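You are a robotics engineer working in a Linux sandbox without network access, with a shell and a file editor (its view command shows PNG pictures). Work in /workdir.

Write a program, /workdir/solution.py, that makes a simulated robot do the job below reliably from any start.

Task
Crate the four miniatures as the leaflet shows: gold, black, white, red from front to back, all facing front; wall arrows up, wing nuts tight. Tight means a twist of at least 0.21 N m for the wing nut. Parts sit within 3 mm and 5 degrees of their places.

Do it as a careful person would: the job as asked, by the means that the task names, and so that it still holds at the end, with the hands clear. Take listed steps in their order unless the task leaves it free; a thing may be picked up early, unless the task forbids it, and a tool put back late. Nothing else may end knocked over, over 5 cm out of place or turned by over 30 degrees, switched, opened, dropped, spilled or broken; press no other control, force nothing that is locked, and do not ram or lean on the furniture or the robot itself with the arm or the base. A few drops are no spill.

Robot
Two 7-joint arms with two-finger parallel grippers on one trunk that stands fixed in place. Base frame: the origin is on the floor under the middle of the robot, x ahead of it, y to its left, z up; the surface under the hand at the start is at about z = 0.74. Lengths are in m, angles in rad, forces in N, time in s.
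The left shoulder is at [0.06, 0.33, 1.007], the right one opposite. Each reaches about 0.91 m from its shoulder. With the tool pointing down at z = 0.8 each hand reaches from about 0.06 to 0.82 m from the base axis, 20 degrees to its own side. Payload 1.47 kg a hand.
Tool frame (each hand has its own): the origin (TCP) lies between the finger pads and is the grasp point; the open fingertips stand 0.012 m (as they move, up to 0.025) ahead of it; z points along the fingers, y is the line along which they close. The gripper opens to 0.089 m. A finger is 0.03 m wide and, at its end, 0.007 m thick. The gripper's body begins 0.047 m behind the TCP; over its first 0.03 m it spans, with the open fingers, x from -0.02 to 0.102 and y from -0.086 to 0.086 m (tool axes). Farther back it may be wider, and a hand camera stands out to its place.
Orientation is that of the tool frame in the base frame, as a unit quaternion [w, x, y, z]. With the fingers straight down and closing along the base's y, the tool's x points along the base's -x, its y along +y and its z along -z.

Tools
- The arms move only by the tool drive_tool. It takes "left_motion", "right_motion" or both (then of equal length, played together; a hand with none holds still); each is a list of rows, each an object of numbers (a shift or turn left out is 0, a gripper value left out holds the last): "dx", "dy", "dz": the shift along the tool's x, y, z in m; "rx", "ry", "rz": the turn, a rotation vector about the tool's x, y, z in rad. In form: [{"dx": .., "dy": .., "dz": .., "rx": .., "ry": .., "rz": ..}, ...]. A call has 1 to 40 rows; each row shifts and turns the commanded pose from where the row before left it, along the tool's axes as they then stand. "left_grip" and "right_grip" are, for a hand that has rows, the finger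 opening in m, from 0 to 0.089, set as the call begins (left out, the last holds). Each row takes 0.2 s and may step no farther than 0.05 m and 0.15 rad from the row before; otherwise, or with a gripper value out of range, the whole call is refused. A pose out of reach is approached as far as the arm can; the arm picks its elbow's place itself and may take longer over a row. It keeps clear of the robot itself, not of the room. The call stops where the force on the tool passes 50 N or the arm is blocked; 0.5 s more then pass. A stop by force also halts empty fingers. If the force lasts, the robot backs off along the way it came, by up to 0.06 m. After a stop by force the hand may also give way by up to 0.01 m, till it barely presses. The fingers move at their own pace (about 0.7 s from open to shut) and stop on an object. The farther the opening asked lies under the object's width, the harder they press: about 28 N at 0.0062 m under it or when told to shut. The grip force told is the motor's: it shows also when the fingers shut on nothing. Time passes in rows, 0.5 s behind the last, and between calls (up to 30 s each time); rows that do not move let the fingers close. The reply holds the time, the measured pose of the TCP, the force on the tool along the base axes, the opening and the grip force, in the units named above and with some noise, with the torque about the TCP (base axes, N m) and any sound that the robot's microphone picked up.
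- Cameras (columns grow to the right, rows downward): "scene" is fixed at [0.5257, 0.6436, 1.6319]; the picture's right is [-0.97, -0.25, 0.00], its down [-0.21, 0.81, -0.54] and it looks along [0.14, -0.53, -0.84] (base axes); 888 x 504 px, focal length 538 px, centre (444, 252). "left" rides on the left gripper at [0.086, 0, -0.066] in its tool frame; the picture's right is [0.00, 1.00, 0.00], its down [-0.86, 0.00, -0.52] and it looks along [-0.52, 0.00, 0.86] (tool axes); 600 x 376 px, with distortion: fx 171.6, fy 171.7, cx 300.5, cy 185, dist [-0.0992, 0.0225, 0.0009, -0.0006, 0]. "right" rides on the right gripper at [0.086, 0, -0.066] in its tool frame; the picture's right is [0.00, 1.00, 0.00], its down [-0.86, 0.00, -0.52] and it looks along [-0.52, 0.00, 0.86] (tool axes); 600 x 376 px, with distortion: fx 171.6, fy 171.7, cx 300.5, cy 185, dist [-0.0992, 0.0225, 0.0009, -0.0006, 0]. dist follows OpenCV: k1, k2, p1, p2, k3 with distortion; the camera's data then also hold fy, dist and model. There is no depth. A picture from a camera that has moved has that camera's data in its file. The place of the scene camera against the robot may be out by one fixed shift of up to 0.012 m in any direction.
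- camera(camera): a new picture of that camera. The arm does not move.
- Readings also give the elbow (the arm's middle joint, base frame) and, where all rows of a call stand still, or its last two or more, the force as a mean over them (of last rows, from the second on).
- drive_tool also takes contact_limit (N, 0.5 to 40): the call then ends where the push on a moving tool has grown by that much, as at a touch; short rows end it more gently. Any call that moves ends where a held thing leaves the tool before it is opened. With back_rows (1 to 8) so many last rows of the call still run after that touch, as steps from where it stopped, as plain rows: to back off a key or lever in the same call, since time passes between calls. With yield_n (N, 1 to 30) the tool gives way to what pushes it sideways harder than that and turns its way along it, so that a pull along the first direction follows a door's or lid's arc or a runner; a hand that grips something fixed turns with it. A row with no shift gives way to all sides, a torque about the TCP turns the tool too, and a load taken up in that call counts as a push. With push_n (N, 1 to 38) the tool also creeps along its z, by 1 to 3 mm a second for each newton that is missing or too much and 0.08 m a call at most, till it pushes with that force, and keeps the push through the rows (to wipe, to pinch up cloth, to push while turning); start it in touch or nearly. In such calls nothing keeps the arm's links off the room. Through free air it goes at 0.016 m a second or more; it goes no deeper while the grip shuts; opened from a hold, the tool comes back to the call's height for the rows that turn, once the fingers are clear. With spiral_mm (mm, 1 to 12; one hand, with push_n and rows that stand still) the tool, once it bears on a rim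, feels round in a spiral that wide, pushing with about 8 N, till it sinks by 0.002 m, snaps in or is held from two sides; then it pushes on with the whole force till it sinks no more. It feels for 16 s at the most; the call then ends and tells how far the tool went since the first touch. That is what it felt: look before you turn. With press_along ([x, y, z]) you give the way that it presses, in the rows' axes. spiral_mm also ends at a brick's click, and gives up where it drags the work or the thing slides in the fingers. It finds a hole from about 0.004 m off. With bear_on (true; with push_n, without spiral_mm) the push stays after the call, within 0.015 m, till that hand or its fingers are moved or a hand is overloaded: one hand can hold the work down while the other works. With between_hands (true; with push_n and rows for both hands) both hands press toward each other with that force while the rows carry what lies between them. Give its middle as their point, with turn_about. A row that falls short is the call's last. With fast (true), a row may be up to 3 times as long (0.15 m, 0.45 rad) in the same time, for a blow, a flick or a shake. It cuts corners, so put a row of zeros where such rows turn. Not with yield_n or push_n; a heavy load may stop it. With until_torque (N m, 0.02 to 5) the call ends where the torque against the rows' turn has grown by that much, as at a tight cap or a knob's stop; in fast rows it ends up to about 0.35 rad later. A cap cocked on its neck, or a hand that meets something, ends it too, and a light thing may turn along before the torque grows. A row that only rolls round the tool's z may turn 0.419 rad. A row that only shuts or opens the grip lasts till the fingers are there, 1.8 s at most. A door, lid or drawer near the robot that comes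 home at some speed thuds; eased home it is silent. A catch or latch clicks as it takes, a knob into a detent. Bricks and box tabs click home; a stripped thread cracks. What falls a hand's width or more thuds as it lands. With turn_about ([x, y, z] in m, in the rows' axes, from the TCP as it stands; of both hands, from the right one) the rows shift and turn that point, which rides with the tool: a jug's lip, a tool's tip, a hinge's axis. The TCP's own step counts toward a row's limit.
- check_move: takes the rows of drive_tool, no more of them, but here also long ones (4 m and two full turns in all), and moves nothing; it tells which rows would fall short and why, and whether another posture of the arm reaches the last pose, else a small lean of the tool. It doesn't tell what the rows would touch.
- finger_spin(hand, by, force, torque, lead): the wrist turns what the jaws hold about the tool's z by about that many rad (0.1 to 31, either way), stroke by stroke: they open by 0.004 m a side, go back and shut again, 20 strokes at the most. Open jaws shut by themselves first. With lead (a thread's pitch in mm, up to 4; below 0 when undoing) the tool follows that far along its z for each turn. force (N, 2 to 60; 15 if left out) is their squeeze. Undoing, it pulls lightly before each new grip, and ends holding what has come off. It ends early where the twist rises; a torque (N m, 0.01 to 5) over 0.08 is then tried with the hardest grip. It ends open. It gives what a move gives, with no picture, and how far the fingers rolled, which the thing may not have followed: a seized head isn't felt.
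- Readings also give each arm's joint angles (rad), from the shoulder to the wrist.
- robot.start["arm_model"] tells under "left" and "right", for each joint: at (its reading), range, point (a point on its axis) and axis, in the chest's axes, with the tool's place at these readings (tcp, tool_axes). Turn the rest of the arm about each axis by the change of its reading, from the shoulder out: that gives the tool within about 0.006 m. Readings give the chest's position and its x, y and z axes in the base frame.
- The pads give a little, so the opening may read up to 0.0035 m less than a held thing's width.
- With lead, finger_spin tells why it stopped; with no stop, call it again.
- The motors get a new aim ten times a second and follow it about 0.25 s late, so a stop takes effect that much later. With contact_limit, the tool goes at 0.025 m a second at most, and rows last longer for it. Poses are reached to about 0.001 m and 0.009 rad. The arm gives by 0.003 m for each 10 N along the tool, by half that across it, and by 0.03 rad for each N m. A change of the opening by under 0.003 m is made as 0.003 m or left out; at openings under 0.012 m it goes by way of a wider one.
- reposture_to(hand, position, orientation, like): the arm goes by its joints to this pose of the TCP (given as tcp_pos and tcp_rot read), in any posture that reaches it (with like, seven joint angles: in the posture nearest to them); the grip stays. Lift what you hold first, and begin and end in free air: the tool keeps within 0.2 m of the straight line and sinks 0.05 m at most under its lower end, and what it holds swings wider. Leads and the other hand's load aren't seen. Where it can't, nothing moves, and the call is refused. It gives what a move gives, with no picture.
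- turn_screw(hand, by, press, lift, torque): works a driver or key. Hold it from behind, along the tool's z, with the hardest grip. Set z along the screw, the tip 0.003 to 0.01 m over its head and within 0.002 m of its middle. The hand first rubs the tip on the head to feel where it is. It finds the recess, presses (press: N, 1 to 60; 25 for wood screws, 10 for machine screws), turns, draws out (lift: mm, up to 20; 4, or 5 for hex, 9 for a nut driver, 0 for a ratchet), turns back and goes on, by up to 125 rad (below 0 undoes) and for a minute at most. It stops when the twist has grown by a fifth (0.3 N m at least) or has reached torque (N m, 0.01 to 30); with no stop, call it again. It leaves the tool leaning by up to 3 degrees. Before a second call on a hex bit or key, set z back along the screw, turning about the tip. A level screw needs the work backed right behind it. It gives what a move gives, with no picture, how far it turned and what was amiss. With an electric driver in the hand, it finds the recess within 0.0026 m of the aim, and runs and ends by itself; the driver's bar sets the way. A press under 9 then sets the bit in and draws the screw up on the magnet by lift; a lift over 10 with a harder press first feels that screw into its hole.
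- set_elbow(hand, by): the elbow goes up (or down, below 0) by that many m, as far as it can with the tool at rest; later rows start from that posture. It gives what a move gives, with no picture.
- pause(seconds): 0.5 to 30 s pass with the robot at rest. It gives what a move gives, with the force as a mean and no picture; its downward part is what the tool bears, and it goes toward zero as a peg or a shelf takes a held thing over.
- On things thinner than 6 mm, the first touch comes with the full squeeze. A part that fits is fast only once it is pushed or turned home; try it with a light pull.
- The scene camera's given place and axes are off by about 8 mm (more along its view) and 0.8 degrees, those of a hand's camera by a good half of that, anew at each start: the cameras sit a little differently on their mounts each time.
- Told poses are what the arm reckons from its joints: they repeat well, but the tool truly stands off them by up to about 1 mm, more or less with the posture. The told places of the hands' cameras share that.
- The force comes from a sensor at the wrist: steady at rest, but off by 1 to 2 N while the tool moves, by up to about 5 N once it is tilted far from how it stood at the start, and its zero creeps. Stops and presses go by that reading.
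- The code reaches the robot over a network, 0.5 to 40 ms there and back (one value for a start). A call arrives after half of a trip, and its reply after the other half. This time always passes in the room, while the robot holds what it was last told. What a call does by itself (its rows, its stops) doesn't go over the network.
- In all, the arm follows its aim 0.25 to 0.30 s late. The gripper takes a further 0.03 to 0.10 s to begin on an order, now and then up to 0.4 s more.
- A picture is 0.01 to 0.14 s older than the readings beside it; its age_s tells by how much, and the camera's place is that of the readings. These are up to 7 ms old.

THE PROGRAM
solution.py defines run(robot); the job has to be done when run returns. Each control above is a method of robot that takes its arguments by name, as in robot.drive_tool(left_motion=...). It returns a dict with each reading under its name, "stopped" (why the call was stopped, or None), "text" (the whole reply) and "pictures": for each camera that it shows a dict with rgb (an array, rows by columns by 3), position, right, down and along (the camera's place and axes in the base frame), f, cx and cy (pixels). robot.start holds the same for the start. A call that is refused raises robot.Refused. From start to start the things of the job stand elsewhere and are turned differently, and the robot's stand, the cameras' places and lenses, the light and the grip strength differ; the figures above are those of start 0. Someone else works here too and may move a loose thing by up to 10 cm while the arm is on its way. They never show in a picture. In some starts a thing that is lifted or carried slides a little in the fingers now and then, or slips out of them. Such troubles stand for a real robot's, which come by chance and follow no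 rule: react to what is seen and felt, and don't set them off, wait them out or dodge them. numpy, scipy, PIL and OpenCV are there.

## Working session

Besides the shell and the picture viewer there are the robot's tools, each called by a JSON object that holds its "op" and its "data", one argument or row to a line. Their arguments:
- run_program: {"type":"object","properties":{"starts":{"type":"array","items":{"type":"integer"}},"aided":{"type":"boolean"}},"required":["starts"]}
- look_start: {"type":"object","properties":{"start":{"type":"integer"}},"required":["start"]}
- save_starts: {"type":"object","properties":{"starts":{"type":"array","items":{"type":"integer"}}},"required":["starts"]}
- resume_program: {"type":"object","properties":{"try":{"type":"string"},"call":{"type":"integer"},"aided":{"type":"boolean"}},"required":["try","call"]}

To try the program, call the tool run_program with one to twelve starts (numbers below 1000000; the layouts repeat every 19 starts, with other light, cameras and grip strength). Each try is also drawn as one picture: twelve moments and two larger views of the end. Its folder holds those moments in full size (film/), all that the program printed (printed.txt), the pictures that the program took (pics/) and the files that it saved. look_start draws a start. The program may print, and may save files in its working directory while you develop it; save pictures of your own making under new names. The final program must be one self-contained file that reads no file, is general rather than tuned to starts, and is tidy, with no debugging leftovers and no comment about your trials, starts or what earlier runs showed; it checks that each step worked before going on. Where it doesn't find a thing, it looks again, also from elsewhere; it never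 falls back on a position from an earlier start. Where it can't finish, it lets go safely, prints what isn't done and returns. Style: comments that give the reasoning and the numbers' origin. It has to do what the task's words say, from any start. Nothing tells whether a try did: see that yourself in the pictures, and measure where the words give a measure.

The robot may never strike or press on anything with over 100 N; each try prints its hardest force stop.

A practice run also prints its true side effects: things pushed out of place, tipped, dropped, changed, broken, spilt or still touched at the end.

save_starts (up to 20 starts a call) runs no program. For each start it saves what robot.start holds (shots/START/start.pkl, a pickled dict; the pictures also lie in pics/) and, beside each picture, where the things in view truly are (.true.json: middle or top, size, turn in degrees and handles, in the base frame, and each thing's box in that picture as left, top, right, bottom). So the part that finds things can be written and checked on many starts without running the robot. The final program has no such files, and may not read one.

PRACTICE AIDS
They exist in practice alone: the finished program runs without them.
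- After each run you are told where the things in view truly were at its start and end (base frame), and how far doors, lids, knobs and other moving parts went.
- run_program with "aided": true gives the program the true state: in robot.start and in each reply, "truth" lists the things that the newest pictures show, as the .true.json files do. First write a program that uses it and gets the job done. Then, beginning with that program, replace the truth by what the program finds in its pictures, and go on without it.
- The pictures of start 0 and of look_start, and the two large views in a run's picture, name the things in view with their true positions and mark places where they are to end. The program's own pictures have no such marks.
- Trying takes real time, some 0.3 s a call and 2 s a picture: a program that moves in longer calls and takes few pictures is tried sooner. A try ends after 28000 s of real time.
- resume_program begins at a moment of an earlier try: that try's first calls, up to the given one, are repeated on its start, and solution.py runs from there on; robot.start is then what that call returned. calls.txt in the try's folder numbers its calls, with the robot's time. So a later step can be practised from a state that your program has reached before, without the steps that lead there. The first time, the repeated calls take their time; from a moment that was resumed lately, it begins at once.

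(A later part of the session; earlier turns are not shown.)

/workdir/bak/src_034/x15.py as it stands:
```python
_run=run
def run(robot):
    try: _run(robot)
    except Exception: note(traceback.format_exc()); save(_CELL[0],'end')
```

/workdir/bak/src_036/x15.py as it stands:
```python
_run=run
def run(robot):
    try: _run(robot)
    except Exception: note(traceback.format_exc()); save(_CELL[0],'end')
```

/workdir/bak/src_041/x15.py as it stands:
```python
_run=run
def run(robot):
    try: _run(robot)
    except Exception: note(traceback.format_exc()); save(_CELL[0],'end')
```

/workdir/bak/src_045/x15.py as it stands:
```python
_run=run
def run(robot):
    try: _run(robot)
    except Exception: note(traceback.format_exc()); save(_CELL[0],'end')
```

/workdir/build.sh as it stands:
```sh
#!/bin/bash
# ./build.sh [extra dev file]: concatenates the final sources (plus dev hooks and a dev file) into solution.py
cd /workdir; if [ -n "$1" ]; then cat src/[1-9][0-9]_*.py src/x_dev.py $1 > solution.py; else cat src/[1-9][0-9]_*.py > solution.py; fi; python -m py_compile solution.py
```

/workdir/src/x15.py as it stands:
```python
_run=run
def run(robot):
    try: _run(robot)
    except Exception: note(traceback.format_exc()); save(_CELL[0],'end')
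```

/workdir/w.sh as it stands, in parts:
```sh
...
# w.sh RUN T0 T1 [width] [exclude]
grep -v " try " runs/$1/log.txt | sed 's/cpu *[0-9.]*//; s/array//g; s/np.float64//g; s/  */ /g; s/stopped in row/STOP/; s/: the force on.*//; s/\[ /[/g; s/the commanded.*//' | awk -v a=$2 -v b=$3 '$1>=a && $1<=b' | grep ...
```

{"op": "run_program", "data": {
  "starts": [209,210],
  "aided": true
}}

```text
start 209: the program ran to its end; ended at 921 s after 469 calls; force stops 0; side effects: none; picture: runs/048_start209/film.png
truly, at the start (base frame, m): gold framed miniature middle [0.617, 0.22, 0.794], turned -90.0 degrees; crate wall middle [0.697, 0.385, 0.805], turned -90.0 degrees; black framed miniature middle [0.457, 0.22, 0.794], turned -90.0 degrees; crate wall middle [0.617, 0.385, 0.805], turned -90.0 degrees; white framed miniature middle [0.697, 0.22, 0.794], turned -90.0 degrees; crate wall middle [0.537, 0.385, 0.805], turned -90.0 degrees; red framed miniature middle [0.537, 0.22, 0.794], turned -90.0 degrees; crate wall middle [0.457, 0.385, 0.805], turned -90.0 degrees; black foam comb middle [0.492, -0.1, 0.762], turned -90.0 degrees; blue foam comb middle [0.657, -0.1, 0.761], turned -90.0 degrees; lid batten middle [0.499, 0.035, 0.755], turned 0.0 degrees; black foam comb middle [0.428, -0.275, 0.762], turned -7.0 degrees; blue foam comb middle [0.657, -0.158, 0.761], turned -90.0 degrees; lid batten middle [0.408, 0.026, 0.754], turned 14.0 degrees; crate lid middle [0.656, -0.368, 0.763], turned 90.0 degrees; wing nut middle [0.599, -0.244, 0.756], turned 169.0 degrees
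truly, at the end (base frame, m): gold framed miniature middle [0.588, 0.035, 0.826], turned -90.0 degrees; crate wall middle [0.697, 0.385, 0.805], turned -90.0 degrees; black framed miniature middle [0.62, 0.034, 0.826], turned -90.0 degrees; crate wall middle [0.617, 0.385, 0.805], turned -90.0 degrees; white framed miniature middle [0.652, 0.035, 0.826], turned -90.0 degrees; crate wall middle [0.537, 0.385, 0.805], turned -90.0 degrees; red framed miniature middle [0.684, 0.036, 0.826], turned -90.0 degrees; crate wall middle [0.457, 0.385, 0.805], turned -90.0 degrees; black foam comb middle [0.636, -0.005, 0.784], turned -90.0 degrees; blue foam comb middle [0.636, 0.073, 0.869], turned -91.0 degrees; lid batten middle [0.478, -0.155, 0.755], turned 0.0 degrees; black foam comb middle [0.636, 0.075, 0.784], turned -90.0 degrees; blue foam comb middle [0.636, -0.005, 0.869], turned -90.0 degrees; lid batten middle [0.408, 0.026, 0.754], turned 14.0 degrees; crate lid middle [0.656, -0.368, 0.763], turned 90.0 degrees; wing nut middle [0.601, -0.245, 0.755], turned 169.0 degrees
Trying again: the batten is not where it should be.
The crate is packed and shut.

start 210: the program ran to its end; ended at 1084 s after 502 calls; force stops 0; side effects: none; picture: runs/048_start210/film.png
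truly, at the start (base frame, m): gold framed miniature middle [0.567, 0.27, 0.794], turned -90.0 degrees; crate wall middle [0.647, 0.435, 0.805], turned -90.0 degrees; black framed miniature middle [0.407, 0.27, 0.794], turned -90.0 degrees; crate wall middle [0.567, 0.435, 0.805], turned -90.0 degrees; white framed miniature middle [0.647, 0.27, 0.794], turned -90.0 degrees; crate wall middle [0.487, 0.435, 0.805], turned -90.0 degrees; red framed miniature middle [0.487, 0.27, 0.794], turned -90.0 degrees; crate wall middle [0.407, 0.435, 0.805], turned -90.0 degrees; black foam comb middle [0.442, -0.05, 0.762], turned -90.0 degrees; blue foam comb middle [0.607, -0.05, 0.761], turned -90.0 degrees; lid batten middle [0.449, 0.085, 0.755], turned 0.0 degrees; black foam comb middle [0.344, -0.225, 0.753], turned -1.0 degrees; blue foam comb middle [0.607, -0.108, 0.761], turned -90.0 degrees; lid batten middle [0.397, 0.085, 0.755], turned 0.0 degrees; crate lid middle [0.656, -0.276, 0.763], turned -94.0 degrees; wing nut middle [0.512, -0.158, 0.756], turned 74.0 degrees
truly, at the end (base frame, m): gold framed miniature middle [0.537, 0.086, 0.826], turned -91.0 degrees; crate wall middle [0.647, 0.435, 0.805], turned -90.0 degrees; black framed miniature middle [0.569, 0.084, 0.826], turned -91.0 degrees; crate wall middle [0.567, 0.435, 0.805], turned -90.0 degrees; white framed miniature middle [0.601, 0.086, 0.826], turned -91.0 degrees; crate wall middle [0.487, 0.435, 0.805], turned -90.0 degrees; red framed miniature middle [0.633, 0.085, 0.826], turned -91.0 degrees; crate wall middle [0.407, 0.435, 0.805], turned -90.0 degrees; black foam comb middle [0.585, 0.125, 0.784], turned -90.0 degrees; blue foam comb middle [0.584, 0.044, 0.869], turned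 -90.0 degrees; lid batten middle [0.387, -0.114, 0.755], turned 0.0 degrees; black foam comb middle [0.584, 0.046, 0.784], turned -90.0 degrees; blue foam comb middle [0.585, 0.125, 0.869], turned -90.0 degrees; lid batten middle [0.397, 0.085, 0.755], turned 0.0 degrees; crate lid middle [0.656, -0.276, 0.763], turned -94.0 degrees; wing nut middle [0.513, -0.156, 0.755], turned 74.0 degrees
Trying again: the blue comb is not where it should be.
The crate is packed and shut.
```

```bash
cd /workdir; for s in 209 210; do echo $s; grep -E "MOVE|EASED|PLACED|    (miniature|blue comb) 0.* \[ *-?[0-9.]* +-?[0-9.]* +(3[0-9]|2[0-9]|1[01][0-9])\.|TROUBLE|SOUGHT|base" runs/048_start$s/log.txt | sed 's/cpu *[0-9.]*//; s/  */ /g; s/cost.*//; s/\(\.[0-9]\)[0-9]*/\1/g' | grep -v PLACED | cut -c1-80 | tail -n +3 | paste - - | cut -c1-170; done
```

```text
209
 264.2 TROUBLE the batten is not where it should be None [0.0, 0.0]	 278.9 SOUGHT batten [497.8 35.7 754.7 ] (array([479.4, -49.9, 749.5]), array([0
 343.6 MOVE miniature red left 	 406.2 miniature 0.7 376 [ 47.9 0.1 31.9 -6.7 3.3 -1575.1]
 406.2 MOVE miniature white left 	 468.5 miniature 0.7 379 [ 16.5 -3.7 32.2 -0.1 -2.4 -1574.0]
 483.0 miniature 0.7 618 [ 16.4 -3.3 31.9 2.7 -3.4 -1569.8]	 492.4 miniature 0.8 153 [ 16.7 -3.4 32.5 1.4 -3.7 -1567.9]
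 501.6 EASED 3.3 [-0.8 -0.4 -0.3] None	 516.3 miniature 0.7 601 [ 16.4 -0.7 33.0 -3.7 -2.4 -1569.4]
 516.3 MOVE miniature black left 	 579.3 miniature 0.7 364 [ -15.5 3.3 32.0 -5.3 4.2 -1570.9]
 595.3 miniature 0.8 611 [ -14.9 3.8 31.6 8.3 1.4 -1573.3 ]	 604.7 miniature 0.8 163 [ -14.4 2.2 33.6 1.1 -14.4 -1570.7]
 613.7 EASED -3.8 [-0.6 -0.3 -0.6] None	 628.1 miniature 0.7 614 [ -15.4 -0.8 31.9 -2.4 -1.4 -1566.6]
 628.1 MOVE miniature gold left 	 685.5 miniature 0.8 313 [ -47.9 2.9 32.0 -8.8 4.0 -1574.0]
 700.2 miniature 0.7 604 [ -47.8 3.1 32.8 -0.2 6.7 -1576.1]	 709.3 miniature 0.8 163 [ -47.4 2.6 33.6 1.8 -3.5 -1568.5]
 718.7 EASED -3.1 [-0.2 -0.1 -0.3] None	 733.1 miniature 0.7 599 [ -47.2 -0.4 32.2 -1.9 0.3 -1571.6]
 733.1 MOVE blue comb None right 	 787.5 blue comb 0.9 263 [ 0.5 37.7 107.8 -5.5 -0.5 3.7]
 797.8 blue comb 0.8 376 [ 0.3 37.7 107.0 -2.1 11.5 3.5]	 803.8 blue comb 0.9 106 [ 0.3 37.9 107.9 -1.7 2.7 2.5]
 813.1 EASED 2.2 [ 0.1 -1.1 1.8] None	 823.2 blue comb 0.8 376 [ 0.7 38.7 106.9 11.6 15.2 0.3]
 823.2 MOVE blue comb None right 	 875.8 blue comb 0.8 295 [ 1.1 -38.3 107.8 -9.3 0.1 -3.9]
 886.9 blue comb 0.8 438 [ 0.9 -38.1 106.6 -2.5 18.5 -4.3]	 893.5 blue comb 0.9 133 [ 0.8 -38.0 107.8 1.4 2.6 -1.9]
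 902.8 EASED -1.8 [-0.3 0.6 2. ] None	 913.5 blue comb 0.8 441 [ 0.9 -40.2 107.2 -3.3 8.6 -2.3]
210
 304.6 MOVE miniature red left 	 364.0 miniature 0.7 344 [ 48.4 -2.8 32.0 -1.5 -1.7 -1582.6]
 379.0 miniature 0.7 619 [ 48.5 -2.4 32.5 4.5 3.6 -1573.9]	 388.4 miniature 0.8 126 [ 48.4 -3.2 33.1 1.3 -6.0 -1569.3]
 397.4 EASED 2.4 [ 0. -0.1 0.6] None	 412.3 miniature 0.7 619 [ 48.3 0.0 32.7 2.8 1.6 -1570.6 ]
 412.3 MOVE miniature white left 	 472.4 miniature 0.8 288 [ 16.5 2.2 31.9 -1.4 -2.3 -1583.4]
 489.7 miniature 0.7 611 [ 16.8 2.3 33.1 -4.4 -13.7 -1578.7]	 498.6 miniature 0.8 161 [ 16.5 2.5 33.4 1.1 -0.5 -1578.3]
 507.4 EASED -2.3 [ 0.3 -0.6 0.7] None	 522.3 miniature 0.7 609 [ 16.6 0.0 33.1 -1.3 -7.3 -1580.1]
 522.3 MOVE miniature black left 	 580.1 miniature 0.8 322 [ -16.6 1.5 32.3 -2.7 4.6 -1577.4]
 596.7 miniature 0.7 602 [ -15.6 2.6 31.5 7.5 -0.8 -1581.8]	 606.1 miniature 0.8 160 [ -16.1 1.2 33.4 -1.8 -7.9 -1576.8]
 615.1 EASED -2.6 [ 0.5 -0.7 0.9] None	 630.0 miniature 0.7 617 [ -15.8 0.0 31.4 7.7 -2.9 -1580.9]
 630.0 MOVE miniature gold left 	 686.0 miniature 0.8 293 [ -48.4 0.3 32.3 -7.3 3.6 -1589.5]
 686.0 MOVE blue comb None left 	 711.9 TROUBLE the blue comb is not where it should be None [0.0, 0.0]
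 729.3 SOUGHT blue comb [605.8 -50.3 760.8] (array([567. , -25.1, 748.3]), array	 729.3 MOVE blue comb None left 
 798.7 blue comb 0.9 298 [ 0.6 42.4 107.8 2.9 1.8 -1.4]	 812.3 blue comb 0.8 449 [ 0.6 42.6 107.7 8.7 4.6 -0.4]
 819.5 blue comb 0.9 133 [ 0.8 42.5 108.4 1.0 -4.5 -1.6]	 828.9 EASED -2.6 [ 0.7 -1. 3.7] None
 839.9 blue comb 0.8 449 [ 0.5 39.7 107.9 15.7 3.4 -6.5]	 970.2 SOUGHT blue comb [507. -23.4 760.8] (array([505.1 , -21.8, 748.1]), array
 970.2 MOVE blue comb None left 	1038.2 blue comb 0.9 258 [ -0.6 -42.0 107.8 -2.8 8.8 -3139.5]
1051.3 blue comb 0.8 447 [ -0.6 -42.2 107.8 2.8 5.6 3139.2]	1058.6 blue comb 0.9 106 [ 0.0 -42.1 108.7 3.6 -5.1 -3139.8]
1067.5 EASED 2.2 [ 0.7 -2.1 3.2] None	1078.3 blue comb 0.8 452 [ -0.7 -41.0 108.2 -3.6 15.8 3131.6]
```

```bash
cd /workdir && f(){ awk -v a=$2 -v b=$3 '$1>=a && $1<=b' runs/048_start$1/log.txt | grep -vE "try |SAVE" | sed 's/cpu *[0-9.]*//; s/  */ /g' | cut -c1-130; }; f 210 839 971; tail -n1 runs/048_start210/log.txt | cut -c1-20; uptime; ps aux --sort=-%cpu | head -4 | cut -c1-150; ./build.sh src/x15.py; mkdir -p bak/src_048 && cp src/*.py bak/src_048/
```

```text
 839.9 crate 0.73 4045 1 [ 0.52 0.42 -0.68 0.24 0.04 0.75] views [99, 100, 101]
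 839.9 blue comb 0.81 449 [ 0.51 39.72 107.93 15.72 3.46 -6.55]
 839.9 PLACED blue comb off 0.7 mm 1.0 deg [584.87 124.51 868.05]
 839.9 NO ASIDE blue comb [array([566.98, -25.05, 760.83])]
 839.9 NO SLIDE blue comb
 839.9 ASIDE batten True 0 right cost 0.0 from [447.02 -45.44 754.67] to [ 386.57 -115.02 748.83]
 876.7 confirm 0.87 158 [ 0.15 -0.18 -0.4 0.03 -0.2 -4.45] views 102
 882.6 down [-0.29 -0.43 0.45 -0.03 2.43 4.03] [ 0. 0.3 -0.3] None q3 0.03
 883.8 shut 18.2 [-0.1 0.3 -0.3] 28.2
 885.8 lifted [ 0. 0. -0.6] 0.0182
 907.4 stop [ 0.06 0.83 -0.56] [0. 0.2 0.2]
 907.4 lowered [ 0.06 0.83 -0.56] [0. 0.2 0.2] q3 0.04
 908.5 open [ 0. 0.2 -0.3]
 915.2 NO ASIDE blue comb [array([566.98, -25.05, 760.83])]
 915.2 SLIDE blue comb right [566.98 -25.05 760.83] [-59.98 1.59 0. ] [ 0.01 0.42 -0.91]
 943.2 confirm 0.86 215 [-0. -0.03 -0.33 -0.35 0.08 1.6 ] views 103
 952.9 slid [-64.87 1.32 0.6 ] [ 0.3 0.1 -0.5] None
 970.2 crate 0.76 5599 1 [ 0.29 0.33 -0.44 0.27 -0.86 1. ] views [104, 105, 106, 107, 108]
 970.2 located 0.69 (array([505.18, -21.86, 760.16]), array([ 0.01, -0. , 1. ]))
 970.2 SOUGHT blue comb [507. -23.44 760.84] (array([505.1 , -21.84, 748.16]), array([ 0.01, -0. , 1. ])) [104, 105, 106, 107, 108
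 970.2 stray False
 970.2 neighbour batten [396.51 85.26 754.83] 0.86 936 
 970.2 neighbour batten [ 386.57 -114.19 754.27] 0.86 720 
 970.2 neighbour nut [ 511.89 -157.85 755.53] 0.66 823 
 970.2 MOVE blue comb None left cost 2.9 lean 10 open 0.040 0.040 11 6 from [505.18 -21.86 760.83]
1084.2 cpu151.4 SAVE
 19:34:38 up 18:06,  0 users,  load average: 0.08, 0.19, 0.34
USER       PID %CPU %MEM    VSZ   RSS TTY      STAT START   TIME COMMAND
root        51  1.6  0.0      0     0 ?        S    01:27  17:26 [kswapd0]
root         1  0.7  0.3  69368 15668 ?        S<Ll 01:27   7:50 /process_api --firecracker-init --addr 0.0.0.0:2024 --max-ws-buffer-size 32768 --bloc
```

{"op": "run_program", "data": {
  "starts": [151,152,153,154,155,156,157,158]
}}

```text
start 151: the program ran to its end; ended at 2271 s after 1184 calls; force stops 0; side effects: none; picture: runs/049_start151/film.png
truly, at the start (base frame, m): gold framed miniature middle [0.617, 0.27, 0.794], turned -90.0 degrees; crate wall middle [0.697, 0.435, 0.805], turned -90.0 degrees; black framed miniature middle [0.457, 0.27, 0.794], turned -90.0 degrees; crate wall middle [0.617, 0.435, 0.805], turned -90.0 degrees; white framed miniature middle [0.697, 0.27, 0.794], turned -90.0 degrees; crate wall middle [0.537, 0.435, 0.805], turned -90.0 degrees; red framed miniature middle [0.537, 0.27, 0.794], turned -90.0 degrees; crate wall middle [0.457, 0.435, 0.805], turned -90.0 degrees; black foam comb middle [0.492, -0.05, 0.762], turned -90.0 degrees; blue foam comb middle [0.657, -0.05, 0.761], turned -90.0 degrees; lid batten middle [0.499, 0.085, 0.755], turned 0.0 degrees; black foam comb middle [0.492, -0.108, 0.762], turned -90.0 degrees; blue foam comb middle [0.692, -0.118, 0.761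], turned -91.0 degrees; lid batten middle [0.403, 0.165, 0.753], turned -170.0 degrees; crate lid middle [0.711, -0.309, 0.763], turned -110.0 degrees; wing nut middle [0.478, -0.203, 0.755], turned 69.0 degrees
truly, at the end (base frame, m): crate wall middle [0.634, 0.161, 0.827], turned 180.0 degrees; crate wall middle [0.633, 0.008, 0.827], turned 180.0 degrees; crate wall middle [0.558, 0.085, 0.827], turned -90.0 degrees; lid batten middle [0.633, 0.165, 0.895], turned -90.0 degrees; lid batten middle [0.635, 0.005, 0.895], turned 90.0 degrees; crate lid middle [0.633, 0.085, 0.897], turned -90.0 degrees; wing nut middle [0.715, 0.164, 0.91], turned 54.0 degrees; wing nut middle [0.714, 0.003, 0.91], turned -41.0 degrees; wing nut middle [0.554, 0.165, 0.91], turned -129.0 degrees; wing nut middle [0.553, 0.004, 0.91], turned 53.0 degrees
The crate is packed and shut.

start 152: the program ran to its end; ended at 2333 s after 1184 calls; force stops 0; side effects: none; picture: runs/049_start152/film.png
truly, at the start (base frame, m): gold framed miniature middle [0.617, 0.22, 0.794], turned -90.0 degrees; crate wall middle [0.697, 0.385, 0.805], turned -90.0 degrees; black framed miniature middle [0.457, 0.22, 0.794], turned -90.0 degrees; crate wall middle [0.617, 0.385, 0.805], turned -90.0 degrees; white framed miniature middle [0.697, 0.22, 0.794], turned -90.0 degrees; crate wall middle [0.537, 0.385, 0.805], turned -90.0 degrees; red framed miniature middle [0.537, 0.22, 0.794], turned -90.0 degrees; crate wall middle [0.457, 0.385, 0.805], turned -90.0 degrees; black foam comb middle [0.492, -0.1, 0.762], turned -90.0 degrees; blue foam comb middle [0.657, -0.1, 0.761], turned -90.0 degrees; lid batten middle [0.499, 0.035, 0.755], turned 0.0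 degrees; black foam comb middle [0.428, -0.275, 0.762], turned -7.0 degrees; blue foam comb middle [0.657, -0.158, 0.761], turned -90.0 degrees; lid batten middle [0.408, 0.026, 0.754], turned 14.0 degrees; crate lid middle [0.656, -0.368, 0.763], turned 90.0 degrees; wing nut middle [0.599, -0.244, 0.756], turned 169.0 degrees
truly, at the end (base frame, m): crate wall middle [0.633, 0.112, 0.827], turned -180.0 degrees; crate wall middle [0.633, -0.041, 0.827], turned -180.0 degrees; crate wall middle [0.557, 0.034, 0.827], turned -90.0 degrees; lid batten middle [0.632, 0.116, 0.895], turned 90.0 degrees; lid batten middle [0.633, -0.045, 0.895], turned -90.0 degrees; crate lid middle [0.634, 0.034, 0.897], turned 90.0 degrees; wing nut middle [0.553, -0.046, 0.91], turned -125.0 degrees; wing nut middle [0.713, 0.116, 0.91], turned 143.0 degrees; wing nut middle [0.552, 0.115, 0.91], turned 140.0 degrees; wing nut middle [0.714, -0.045, 0.91], turned -127.0 degrees
The crate is packed and shut.

start 153: the program ran to its end; ended at 2338 s after 1226 calls; force stops 0; side effects: none; picture: runs/049_start153/film.png
truly, at the start (base frame, m): gold framed miniature middle [0.567, 0.27, 0.794], turned -90.0 degrees; crate wall middle [0.647, 0.435, 0.805], turned -90.0 degrees; black framed miniature middle [0.407, 0.27, 0.794], turned -90.0 degrees; crate wall middle [0.567, 0.435, 0.805], turned -90.0 degrees; white framed miniature middle [0.647, 0.27, 0.794], turned -90.0 degrees; crate wall middle [0.487, 0.435, 0.805], turned -90.0 degrees; red framed miniature middle [0.487, 0.27, 0.794], turned -90.0 degrees; crate wall middle [0.407, 0.435, 0.805], turned -90.0 degrees; black foam comb middle [0.442, -0.05, 0.762], turned -90.0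 degrees; blue foam comb middle [0.607, -0.05, 0.761], turned -90.0 degrees; lid batten middle [0.449, 0.085, 0.755], turned 0.0 degrees; black foam comb middle [0.344, -0.225, 0.753], turned -1.0 degrees; blue foam comb middle [0.607, -0.108, 0.761], turned -90.0 degrees; lid batten middle [0.397, 0.085, 0.755], turned 0.0 degrees; crate lid middle [0.656, -0.276, 0.763], turned -94.0 degrees; wing nut middle [0.512, -0.158, 0.756], turned 74.0 degrees
truly, at the end (base frame, m): crate wall middle [0.587, 0.163, 0.827], turned 180.0 degrees; crate wall middle [0.587, 0.01, 0.827], turned 180.0 degrees; crate wall middle [0.511, 0.086, 0.827], turned -90.0 degrees; lid batten middle [0.588, 0.006, 0.895], turned -90.0 degrees; lid batten middle [0.588, 0.166, 0.895], turned 90.0 degrees; crate lid middle [0.589, 0.086, 0.897], turned -90.0 degrees; wing nut middle [0.668, 0.166, 0.91], turned 59.0 degrees; wing nut middle [0.507, 0.006, 0.91], turned 53.0 degrees; wing nut middle [0.507, 0.167, 0.91], turned 48.0 degrees; wing nut middle [0.668, 0.005, 0.91], turned -35.0 degrees; crating job board middle [0.527, 0.085, 0.754], turned -90.0 degrees; crate base middle [0.587, 0.086, 0.831], turned -90.0 degrees
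The crate is packed and shut.

start 154: the program ran to its end; ended at 2285 s after 1214 calls; force stops 0; side effects: none; picture: runs/049_start154/film.png
truly, at the start (base frame, m): gold framed miniature middle [0.517, 0.17, 0.794], turned -90.0 degrees; crate wall middle [0.597, 0.335, 0.805], turned -90.0 degrees; black framed miniature middle [0.357, 0.17, 0.794], turned -90.0 degrees; crate wall middle [0.517, 0.335, 0.805], turned -90.0 degrees; white framed miniature middle [0.597, 0.17, 0.794], turned -90.0 degrees; crate wall middle [0.437, 0.335, 0.805], turned -90.0 degrees; red framed miniature middle [0.437, 0.17, 0.794], turned -90.0 degrees; crate wall middle [0.357, 0.335, 0.805], turned -90.0 degrees; black foam comb middle [0.392, -0.15, 0.762], turned -90.0 degrees; blue foam comb middle [0.557, -0.15, 0.761], turned -90.0 degrees; lid batten middle [0.399, -0.015, 0.755], turned 0.0 degrees; black foam comb middle [0.295, -0.313, 0.753], turned 2.0 degrees; blue foam comb middle [0.537, -0.228, 0.761], turned -81.0 degrees; lid batten middle [0.319, 0.022, 0.755], turned 6.0 degrees; crate lid middle [0.613, -0.395, 0.763], turned 41.0 degrees; wing nut middle [0.425, -0.5, 0.747], turned 120.0 degrees
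truly, at the end (base frame, m): crate wall middle [0.535, 0.062, 0.827], turned 180.0 degrees; crate wall middle [0.533, -0.091, 0.827], turned 179.0 degrees; lid batten middle [0.534, -0.094, 0.895], turned -90.0 degrees; lid batten middle [0.535, 0.066, 0.895], turned -90.0 degrees; crate lid middle [0.536, -0.015, 0.897], turned 90.0 degrees; wing nut middle [0.614, -0.096, 0.91], turned 50.0 degrees; wing nut middle [0.453, -0.095, 0.91], turned -127.0 degrees; wing nut middle [0.455, 0.066, 0.91], turned -39.0 degrees; wing nut middle [0.616, 0.065, 0.91], turned -126.0 degrees
Trying again: the wall has left the fingers.
Trying again: the nut has left the fingers.
Trying again: the nut has left the fingers.
The crate is packed and shut.

start 155: the program ran to its end; ended at 2527 s after 1395 calls; force stops 0; side effects: none; picture: runs/049_start155/film.png
truly, at the start (base frame, m): gold framed miniature middle [0.467, 0.17, 0.794], turned -90.0 degrees; crate wall middle [0.547, 0.335, 0.805], turned -90.0 degrees; black framed miniature middle [0.307, 0.17, 0.794], turned -90.0 degrees; crate wall middle [0.467, 0.335, 0.805], turned -90.0 degrees; white framed miniature middle [0.547, 0.17, 0.794], turned -90.0 degrees; crate wall middle [0.387, 0.335, 0.805], turned -90.0 degrees; red framed miniature middle [0.387, 0.17, 0.794], turned -90.0 degrees; crate wall middle [0.307, 0.335, 0.805], turned -90.0 degrees; black foam comb middle [0.342, -0.15, 0.762], turned -90.0 degrees; blue foam comb middle [0.507, -0.15, 0.761], turned -90.0 degrees; lid batten middle [0.349, -0.015, 0.755], turned 0.0 degrees; black foam comb middle [0.265, -0.362, 0.762], turned -166.0 degrees; blue foam comb middle [0.507, -0.208, 0.761], turned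 -90.0 degrees; lid batten middle [0.297, -0.015, 0.755], turned 0.0 degrees; crate lid middle [0.487, -0.345, 0.763], turned -90.0 degrees; wing nut middle [0.431, -0.471, 0.747], turned -83.0 degrees
truly, at the end (base frame, m): crate wall middle [0.484, -0.09, 0.827], turned 179.0 degrees; crate wall middle [0.409, -0.012, 0.827], turned -91.0 degrees; lid batten middle [0.485, -0.093, 0.895], turned -91.0 degrees; lid batten middle [0.487, 0.067, 0.895], turned -91.0 degrees; crate lid middle [0.486, -0.013, 0.897], turned -91.0 degrees; wing nut middle [0.565, -0.095, 0.91], turned -127.0 degrees; wing nut middle [0.567, 0.066, 0.91], turned 55.0 degrees; wing nut middle [0.404, -0.093, 0.91], turned 48.0 degrees; wing nut middle [0.406, 0.068, 0.91], turned 139.0 degrees
Trying again: the nut is not where it should be.
The crate is packed and shut.

start 156: the program ran to its end; ended at 2616 s after 1370 calls; force stops 0; side effects: none; picture: runs/049_start156/film.png
truly, at the start (base frame, m): gold framed miniature middle [0.567, 0.27, 0.794], turned -90.0 degrees; crate wall middle [0.647, 0.435, 0.805], turned -90.0 degrees; black framed miniature middle [0.407, 0.27, 0.794], turned -90.0 degrees; crate wall middle [0.567, 0.435, 0.805], turned -90.0 degrees; white framed miniature middle [0.647, 0.27, 0.794], turned -90.0 degrees; crate wall middle [0.487, 0.435, 0.805], turned -90.0 degrees; red framed miniature middle [0.487, 0.27, 0.794], turned -90.0 degrees; crate wall middle [0.407, 0.435, 0.805], turned -90.0 degrees; black foam comb middle [0.442, -0.05, 0.762], turned -90.0 degrees; blue foam comb middle [0.607, -0.05, 0.761], turned -90.0 degrees; lid batten middle [0.449, 0.085, 0.755], turned 0.0 degrees; black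 foam comb middle [0.375, -0.251, 0.762], turned -27.0 degrees; blue foam comb middle [0.607, -0.108, 0.761], turned -90.0 degrees; lid batten middle [0.397, 0.085, 0.755], turned 0.0 degrees; crate lid middle [0.645, -0.261, 0.763], turned 12.0 degrees; wing nut middle [0.51, -0.165, 0.755], turned -161.0 degrees
truly, at the end (base frame, m): crate wall middle [0.583, 0.163, 0.827], turned 180.0 degrees; crate wall middle [0.582, 0.01, 0.827], turned 180.0 degrees; crate wall middle [0.506, 0.086, 0.827], turned -90.0 degrees; lid batten middle [0.582, 0.007, 0.895], turned -90.0 degrees; lid batten middle [0.583, 0.166, 0.895], turned 90.0 degrees; crate lid middle [0.583, 0.086, 0.897], turned 90.0 degrees; wing nut middle [0.502, 0.006, 0.91], turned -130.0 degrees; wing nut middle [0.502, 0.167, 0.91], turned -33.0 degrees; wing nut middle [0.663, 0.006, 0.91], turned -129.0 degrees; wing nut middle [0.663, 0.167, 0.91], turned 142.0 degrees; crating job board middle [0.527, 0.085, 0.754], turned -90.0 degrees; crate base middle [0.582, 0.087, 0.831], turned -90.0 degrees
The crate is packed and shut.

start 157: the program ran to its end; ended at 1390 s after 647 calls; force stops 0; side effects: none; picture: runs/049_start157/film.png
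truly, at the start (base frame, m): gold framed miniature middle [0.467, 0.27, 0.794], turned -90.0 degrees; crate wall middle [0.547, 0.435, 0.805], turned -90.0 degrees; black framed miniature middle [0.307, 0.27, 0.794], turned -90.0 degrees; crate wall middle [0.467, 0.435, 0.805], turned -90.0 degrees; white framed miniature middle [0.547, 0.27, 0.794], turned -90.0 degrees; crate wall middle [0.387, 0.435, 0.805], turned -90.0 degrees; red framed miniature middle [0.387, 0.27, 0.794], turned -90.0 degrees; crate wall middle [0.307, 0.435, 0.805], turned -90.0 degrees; black foam comb middle [0.356, 0.002, 0.762], turned 11.0 degrees; blue foam comb middle [0.507, -0.05, 0.761], turned -90.0 degrees; lid batten middle [0.344, 0.193, 0.755], turned -2.0 degrees; black foam comb middle [0.245, -0.308, 0.759], turned 165.0 degrees; blue foam comb middle [0.583, -0.114, 0.761], turned -113.0 degrees; lid batten middle [0.297, 0.085, 0.755], turned 0.0 degrees; crate lid middle [0.48, -0.302, 0.763], turned 125.0 degrees; wing nut middle [0.327, -0.17, 0.758], turned 0.0 degrees
truly, at the end (base frame, m): gold framed miniature middle [0.438, 0.085, 0.826], turned -90.0 degrees; crate wall middle [0.547, 0.435, 0.805], turned -90.0 degrees; black framed miniature middle [0.47, 0.085, 0.826], turned -90.0 degrees; crate wall middle [0.426, 0.254, 0.765], turned 29.0 degrees; white framed miniature middle [0.502, 0.086, 0.826], turned -90.0 degrees; crate wall middle [0.561, 0.084, 0.827], turned -90.0 degrees; red framed miniature middle [0.534, 0.085, 0.826], turned -90.0 degrees; crate wall middle [0.408, 0.085, 0.827], turned -90.0 degrees; black foam comb middle [0.486, 0.125, 0.784], turned -90.0 degrees; blue foam comb middle [0.485, 0.045, 0.869], turned -90.0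 degrees; lid batten middle [0.369, -0.016, 0.755], turned 0.0 degrees; black foam comb middle [0.486, 0.045, 0.784], turned 90.0 degrees; blue foam comb middle [0.486, 0.126, 0.869], turned -89.0 degrees; lid batten middle [0.297, 0.085, 0.755], turned 0.0 degrees; crate lid middle [0.48, -0.302, 0.763], turned 125.0 degrees; wing nut middle [0.327, -0.17, 0.758], turned 0.0 degrees
Trying again: the black comb is not where it should be.
Trying again: the miniature has left the fingers.
Trying again: the wall has left the fingers.
Trying again: the wall is not where it should be.
Trying again: the wall is not where it should be.
Trying again: the wall is not where it should be.
Trying again: the wall is not where it should be.
Stopped: the wall is not where it should be.  Not done: 2 x wall, 1 x lid, 2 x batten, 4 x nut.

start 158: the program ran to its end; ended at 2184 s after 1139 calls; force stops 0; side effects: none; picture: runs/049_start158/film.png
truly, at the start (base frame, m): gold framed miniature middle [0.517, 0.27, 0.794], turned -90.0 degrees; crate wall middle [0.597, 0.435, 0.805], turned -90.0 degrees; black framed miniature middle [0.357, 0.27, 0.794], turned -90.0 degrees; crate wall middle [0.517, 0.435, 0.805], turned -90.0 degrees; white framed miniature middle [0.597, 0.27, 0.794], turned -90.0 degrees; crate wall middle [0.437, 0.435, 0.805], turned -90.0 degrees; red framed miniature middle [0.437, 0.27, 0.794], turned -90.0 degrees; crate wall middle [0.357, 0.435, 0.805], turned -90.0 degrees; black foam comb middle [0.392, -0.05, 0.762], turned -90.0 degrees; blue foam comb middle [0.557, -0.05, 0.761], turned -90.0 degrees; lid batten middle [0.399, 0.085, 0.755], turned 0.0 degrees; black foam comb middle [0.305, -0.177, 0.76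], turned 12.0 degrees; blue foam comb middle [0.606, -0.146, 0.761], turned 81.0 degrees; lid batten middle [0.347, 0.085, 0.755], turned 0.0 degrees; crate lid middle [0.53, -0.335, 0.763], turned 105.0 degrees; wing nut middle [0.374, -0.283, 0.756], turned 78.0 degrees
truly, at the end (base frame, m): crate wall middle [0.53, 0.162, 0.827], turned -179.0 degrees; crate wall middle [0.532, 0.01, 0.827], turned -180.0 degrees; crate wall middle [0.456, 0.086, 0.827], turned -89.0 degrees; lid batten middle [0.532, 0.006, 0.895], turned -90.0 degrees; lid batten middle [0.53, 0.167, 0.895], turned 91.0 degrees; crate lid middle [0.53, 0.087, 0.897], turned 91.0 degrees; wing nut middle [0.45, 0.166, 0.91], turned 52.0 degrees; wing nut middle [0.611, 0.167, 0.91], turned -35.0 degrees; wing nut middle [0.452, 0.005, 0.91], turned 51.0 degrees; wing nut middle [0.613, 0.006, 0.91], turned 52.0 degrees; crating job board middle [0.477, 0.085, 0.754], turned -90.0 degrees; crate base middle [0.532, 0.086, 0.831], turned -89.0 degrees
The crate is packed and shut.
```

```bash
cd /workdir; f(){ awk -v a=$2 -v b=$3 '$1>=a && $1<=b' runs/049_start$1/log.txt | grep -vE "try |SAVE|crate 0" | sed 's/cpu *[0-9.]*//; s/  */ /g; s/array//g; s/\(\.[0-9][0-9]\)[0-9]*/\1/g' | cut -c1-165; }; T=$(grep "wall has left" runs/049_start157/log.txt | awk '{print $1-25}'); f 157 $T 1400 | head -75; grep -c EASED runs/049_*/log.txt | tr '\n' ' '
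```

```text
1035.2 confirm 0.80 140 [ 1. -0.29 -0.02 -0.37 -0.03 -3.93] views 109
1040.6 down [ 0.02 -0.45 0.12 -1.03 4.21 -3.72] [-0.3 -1.2 0.3] None q3 -0.01
1041.5 shut 5.3 [-0.2 -1.5 0.3] 22.6
1043.5 lifted [-0.8 -1.1 -0.3] 0.00
1048.3 TROUBLE the wall has left the fingers stopped (left hand): the held thing left the tool; the commanded pose is now the measured one [0.0, 0.03]
1062.1 located 0.73 (([388.93, 232.22, 766.08]), ([0. , 1. , 0.01]))
1062.1 SOUGHT wall [523.59 244.03 804.97] (([364.22, 282.47, 765.27]), ([0. , 1. , 0.01])) [110, 111, 112, 113, 114]
1062.1 orient wall None [-0.47 -0.47 0.46 0.46] 
1062.1 stray True
1062.1 PLACED wall off 251.5 mm 161.3 deg [388.93 232.22 766.08]
1062.1 PLACED wall off 251.5 mm 92.2 deg [388.93 232.22 766.08]
1062.1 PLACED wall off 134.0 mm 161.3 deg [388.93 232.22 766.08]
1062.1 PLACED wall off 134.0 mm 92.2 deg [388.93 232.22 766.08]
1062.1 RACK wall None (0,) left cost 9.6 stages 9 tool z [ 0.42 0.58 -0.7 ] to [306.17 434.9 748.63]
1093.6 down [ 1.07 0.08 0.46 2.75 1.79 -2.77] [-0.6 -1.5 0.6] None q3 -0.01
1094.8 scoop True [-0.6 -0.8 0.5] 0.02
1097.9 scoop True [-0.5 -0.8 0.8] 0.02
1101.0 scoop True [-0.5 -1.3 0.7] 0.02
1104.2 scoop True [-0.6 -1.6 1. ] 0.02
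1107.3 scoop True [-0.2 -1.2 1. ] 0.02
1109.2 scoop True [-0.4 -1.3 0.8] 0.02
1110.6 scoop True [-0.5 -1.1 0.8] 0.02
1113.1 scoop True [-0.4 -1.2 1. ] 0.01
1114.2 shut 0.0 [-0.5 -1.3 1. ] 19.4
1117.5 TROUBLE the wall is not where it should be None [0.02, 0.03]
1129.4 located 0.70 (([395.75, 237.45, 766.24]), ([-0.01, 1. , -0.02]))
1129.4 SOUGHT wall [388.93 232.22 752.16] (([421.37, 187.67, 767.42]), ([-0.01, 1. , -0.02])) [116, 117, 118, 119, 120]
1129.4 orient wall None [-0.45 -0.45 0.43 0.44] 
1129.4 stray True
1129.4 PLACED wall off 252.9 mm 160.1 deg [395.75 237.45 766.24]
1129.4 PLACED wall off 252.9 mm 92.1 deg [395.75 237.45 766.24]
1129.4 PLACED wall off 131.8 mm 160.1 deg [395.75 237.45 766.24]
1129.4 PLACED wall off 131.8 mm 92.1 deg [395.75 237.45 766.24]
1129.4 RACK wall None (0,) left cost 9.6 stages 9 tool z [ 0.42 0.58 -0.7 ] to [306.17 434.9 748.63]
1160.3 down [-0.54 -0.32 0.68 2.42 -0.47 -0.29] [-0.9 -1.1 1.5] None q3 -0.01
1161.5 scoop True [-0.5 -1. 0.7] 0.02
1164.6 scoop True [-0.7 -1.1 0.9] 0.02
1167.8 scoop True [-0.3 -1. 1.3] 0.02
1170.9 scoop True [-1. -1.1 0.9] 0.02
1174.1 scoop True [-0.9 -1.3 1.4] 0.02
1175.8 scoop True [-0.7 -1. 1.3] 0.02
1177.2 scoop True [-0.7 -1.1 1.2] 0.02
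1179.7 scoop True [-0.3 -1. 1.2] 0.01
1180.6 shut 0.0 [ 0. -0.6 1. ] 19.2
1184.1 TROUBLE the wall is not where it should be None [0.02, 0.03]
1195.9 located 0.70 (([402.81, 241.5 , 766.4 ]), ([-0.03, -1. , 0.01]))
1195.9 SOUGHT wall [395.75 237.45 753.23] (([376.5 , 290.93, 765.59]), ([-0.03, -1. , 0.01])) [122, 123, 124, 125, 126]
1195.9 orient wall None [-0.44 -0.44 0.43 0.43] 
1195.9 stray True
1195.9 PLACED wall off 254.4 mm 158.8 deg [402.81 241.5 766.4 ]
1195.9 PLACED wall off 254.4 mm 93.0 deg [402.81 241.5 766.4 ]
1195.9 PLACED wall off 129.7 mm 158.8 deg [402.81 241.5 766.4 ]
1195.9 PLACED wall off 129.7 mm 93.0 deg [402.81 241.5 766.4 ]
1195.9 RACK wall None (0,) left cost 9.6 stages 9 tool z [ 0.42 0.6 -0.68] to [306.17 434.9 748.63]
1225.5 down [ 0.67 1.14 -0.02 -2.68 1.55 -0.16] [-0.8 -0.9 1.5] stopped in row 9 (left hand): the force on the tool changed by as much as was asked; the commanded po
1226.9 scoop True [-0.7 -1.5 1.5] 0.02
1230.0 scoop True [-0.3 -1.3 1.2] 0.02
1233.2 scoop True [-0.6 -1.4 1.7] 0.02
1236.4 scoop True [-0.8 -1.5 1.4] 0.02
1239.5 scoop True [-0.5 -1.3 1.3] 0.02
1241.3 scoop True [ 0.1 -1.5 1.5] 0.02
1242.6 scoop True [-0.9 -1.5 1.1] 0.02
1245.1 scoop True [-0.4 -1.3 1.8] 0.01
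1246.1 shut 0.0 [ 0.1 -1.4 1.7] 19.2
1249.4 TROUBLE the wall is not where it should be None [0.02, 0.03]
1261.5 located 0.72 (([409.29, 245.53, 766.03]), ([ 0.02, -1. , -0.01]))
1261.5 SOUGHT wall [402.81 241.5 754.08] (([436.22, 196.43, 766.5 ]), ([ 0.02, -1. , -0.01])) [128, 129, 130, 131, 132]
1261.5 orient wall None [-0.47 -0.47 0.46 0.47] 
1261.5 stray True
1261.5 PLACED wall off 256.2 mm 158.7 deg [409.29 245.53 766.03]
1261.5 PLACED wall off 256.2 mm 93.4 deg [409.29 245.53 766.03]
1261.5 PLACED wall off 128.3 mm 158.7 deg [409.29 245.53 766.03]
1261.5 PLACED wall off 128.3 mm 93.4 deg [409.29 245.53 766.03]
1261.5 RACK wall None (0,) left cost 9.6 stages 9 tool z [ 0.4 0.61 -0.69] to [306.17 434.9 748.63]
1292.1 down [ 1.56 -1.37 -0.15 -0.36 0.69 4.03] [-0.6 -1.3 1.7] None q3 -0.02
runs/049_start151/log.txt:0 runs/049_start152/log.txt:0 runs/049_start153/log.txt:0 runs/049_start154/log.txt:0 runs/049_start155/log.txt:0 runs/049_start156/log.txt:0 runs/049_start157/log.txt:0 runs/049_start158/log.txt:0 
```

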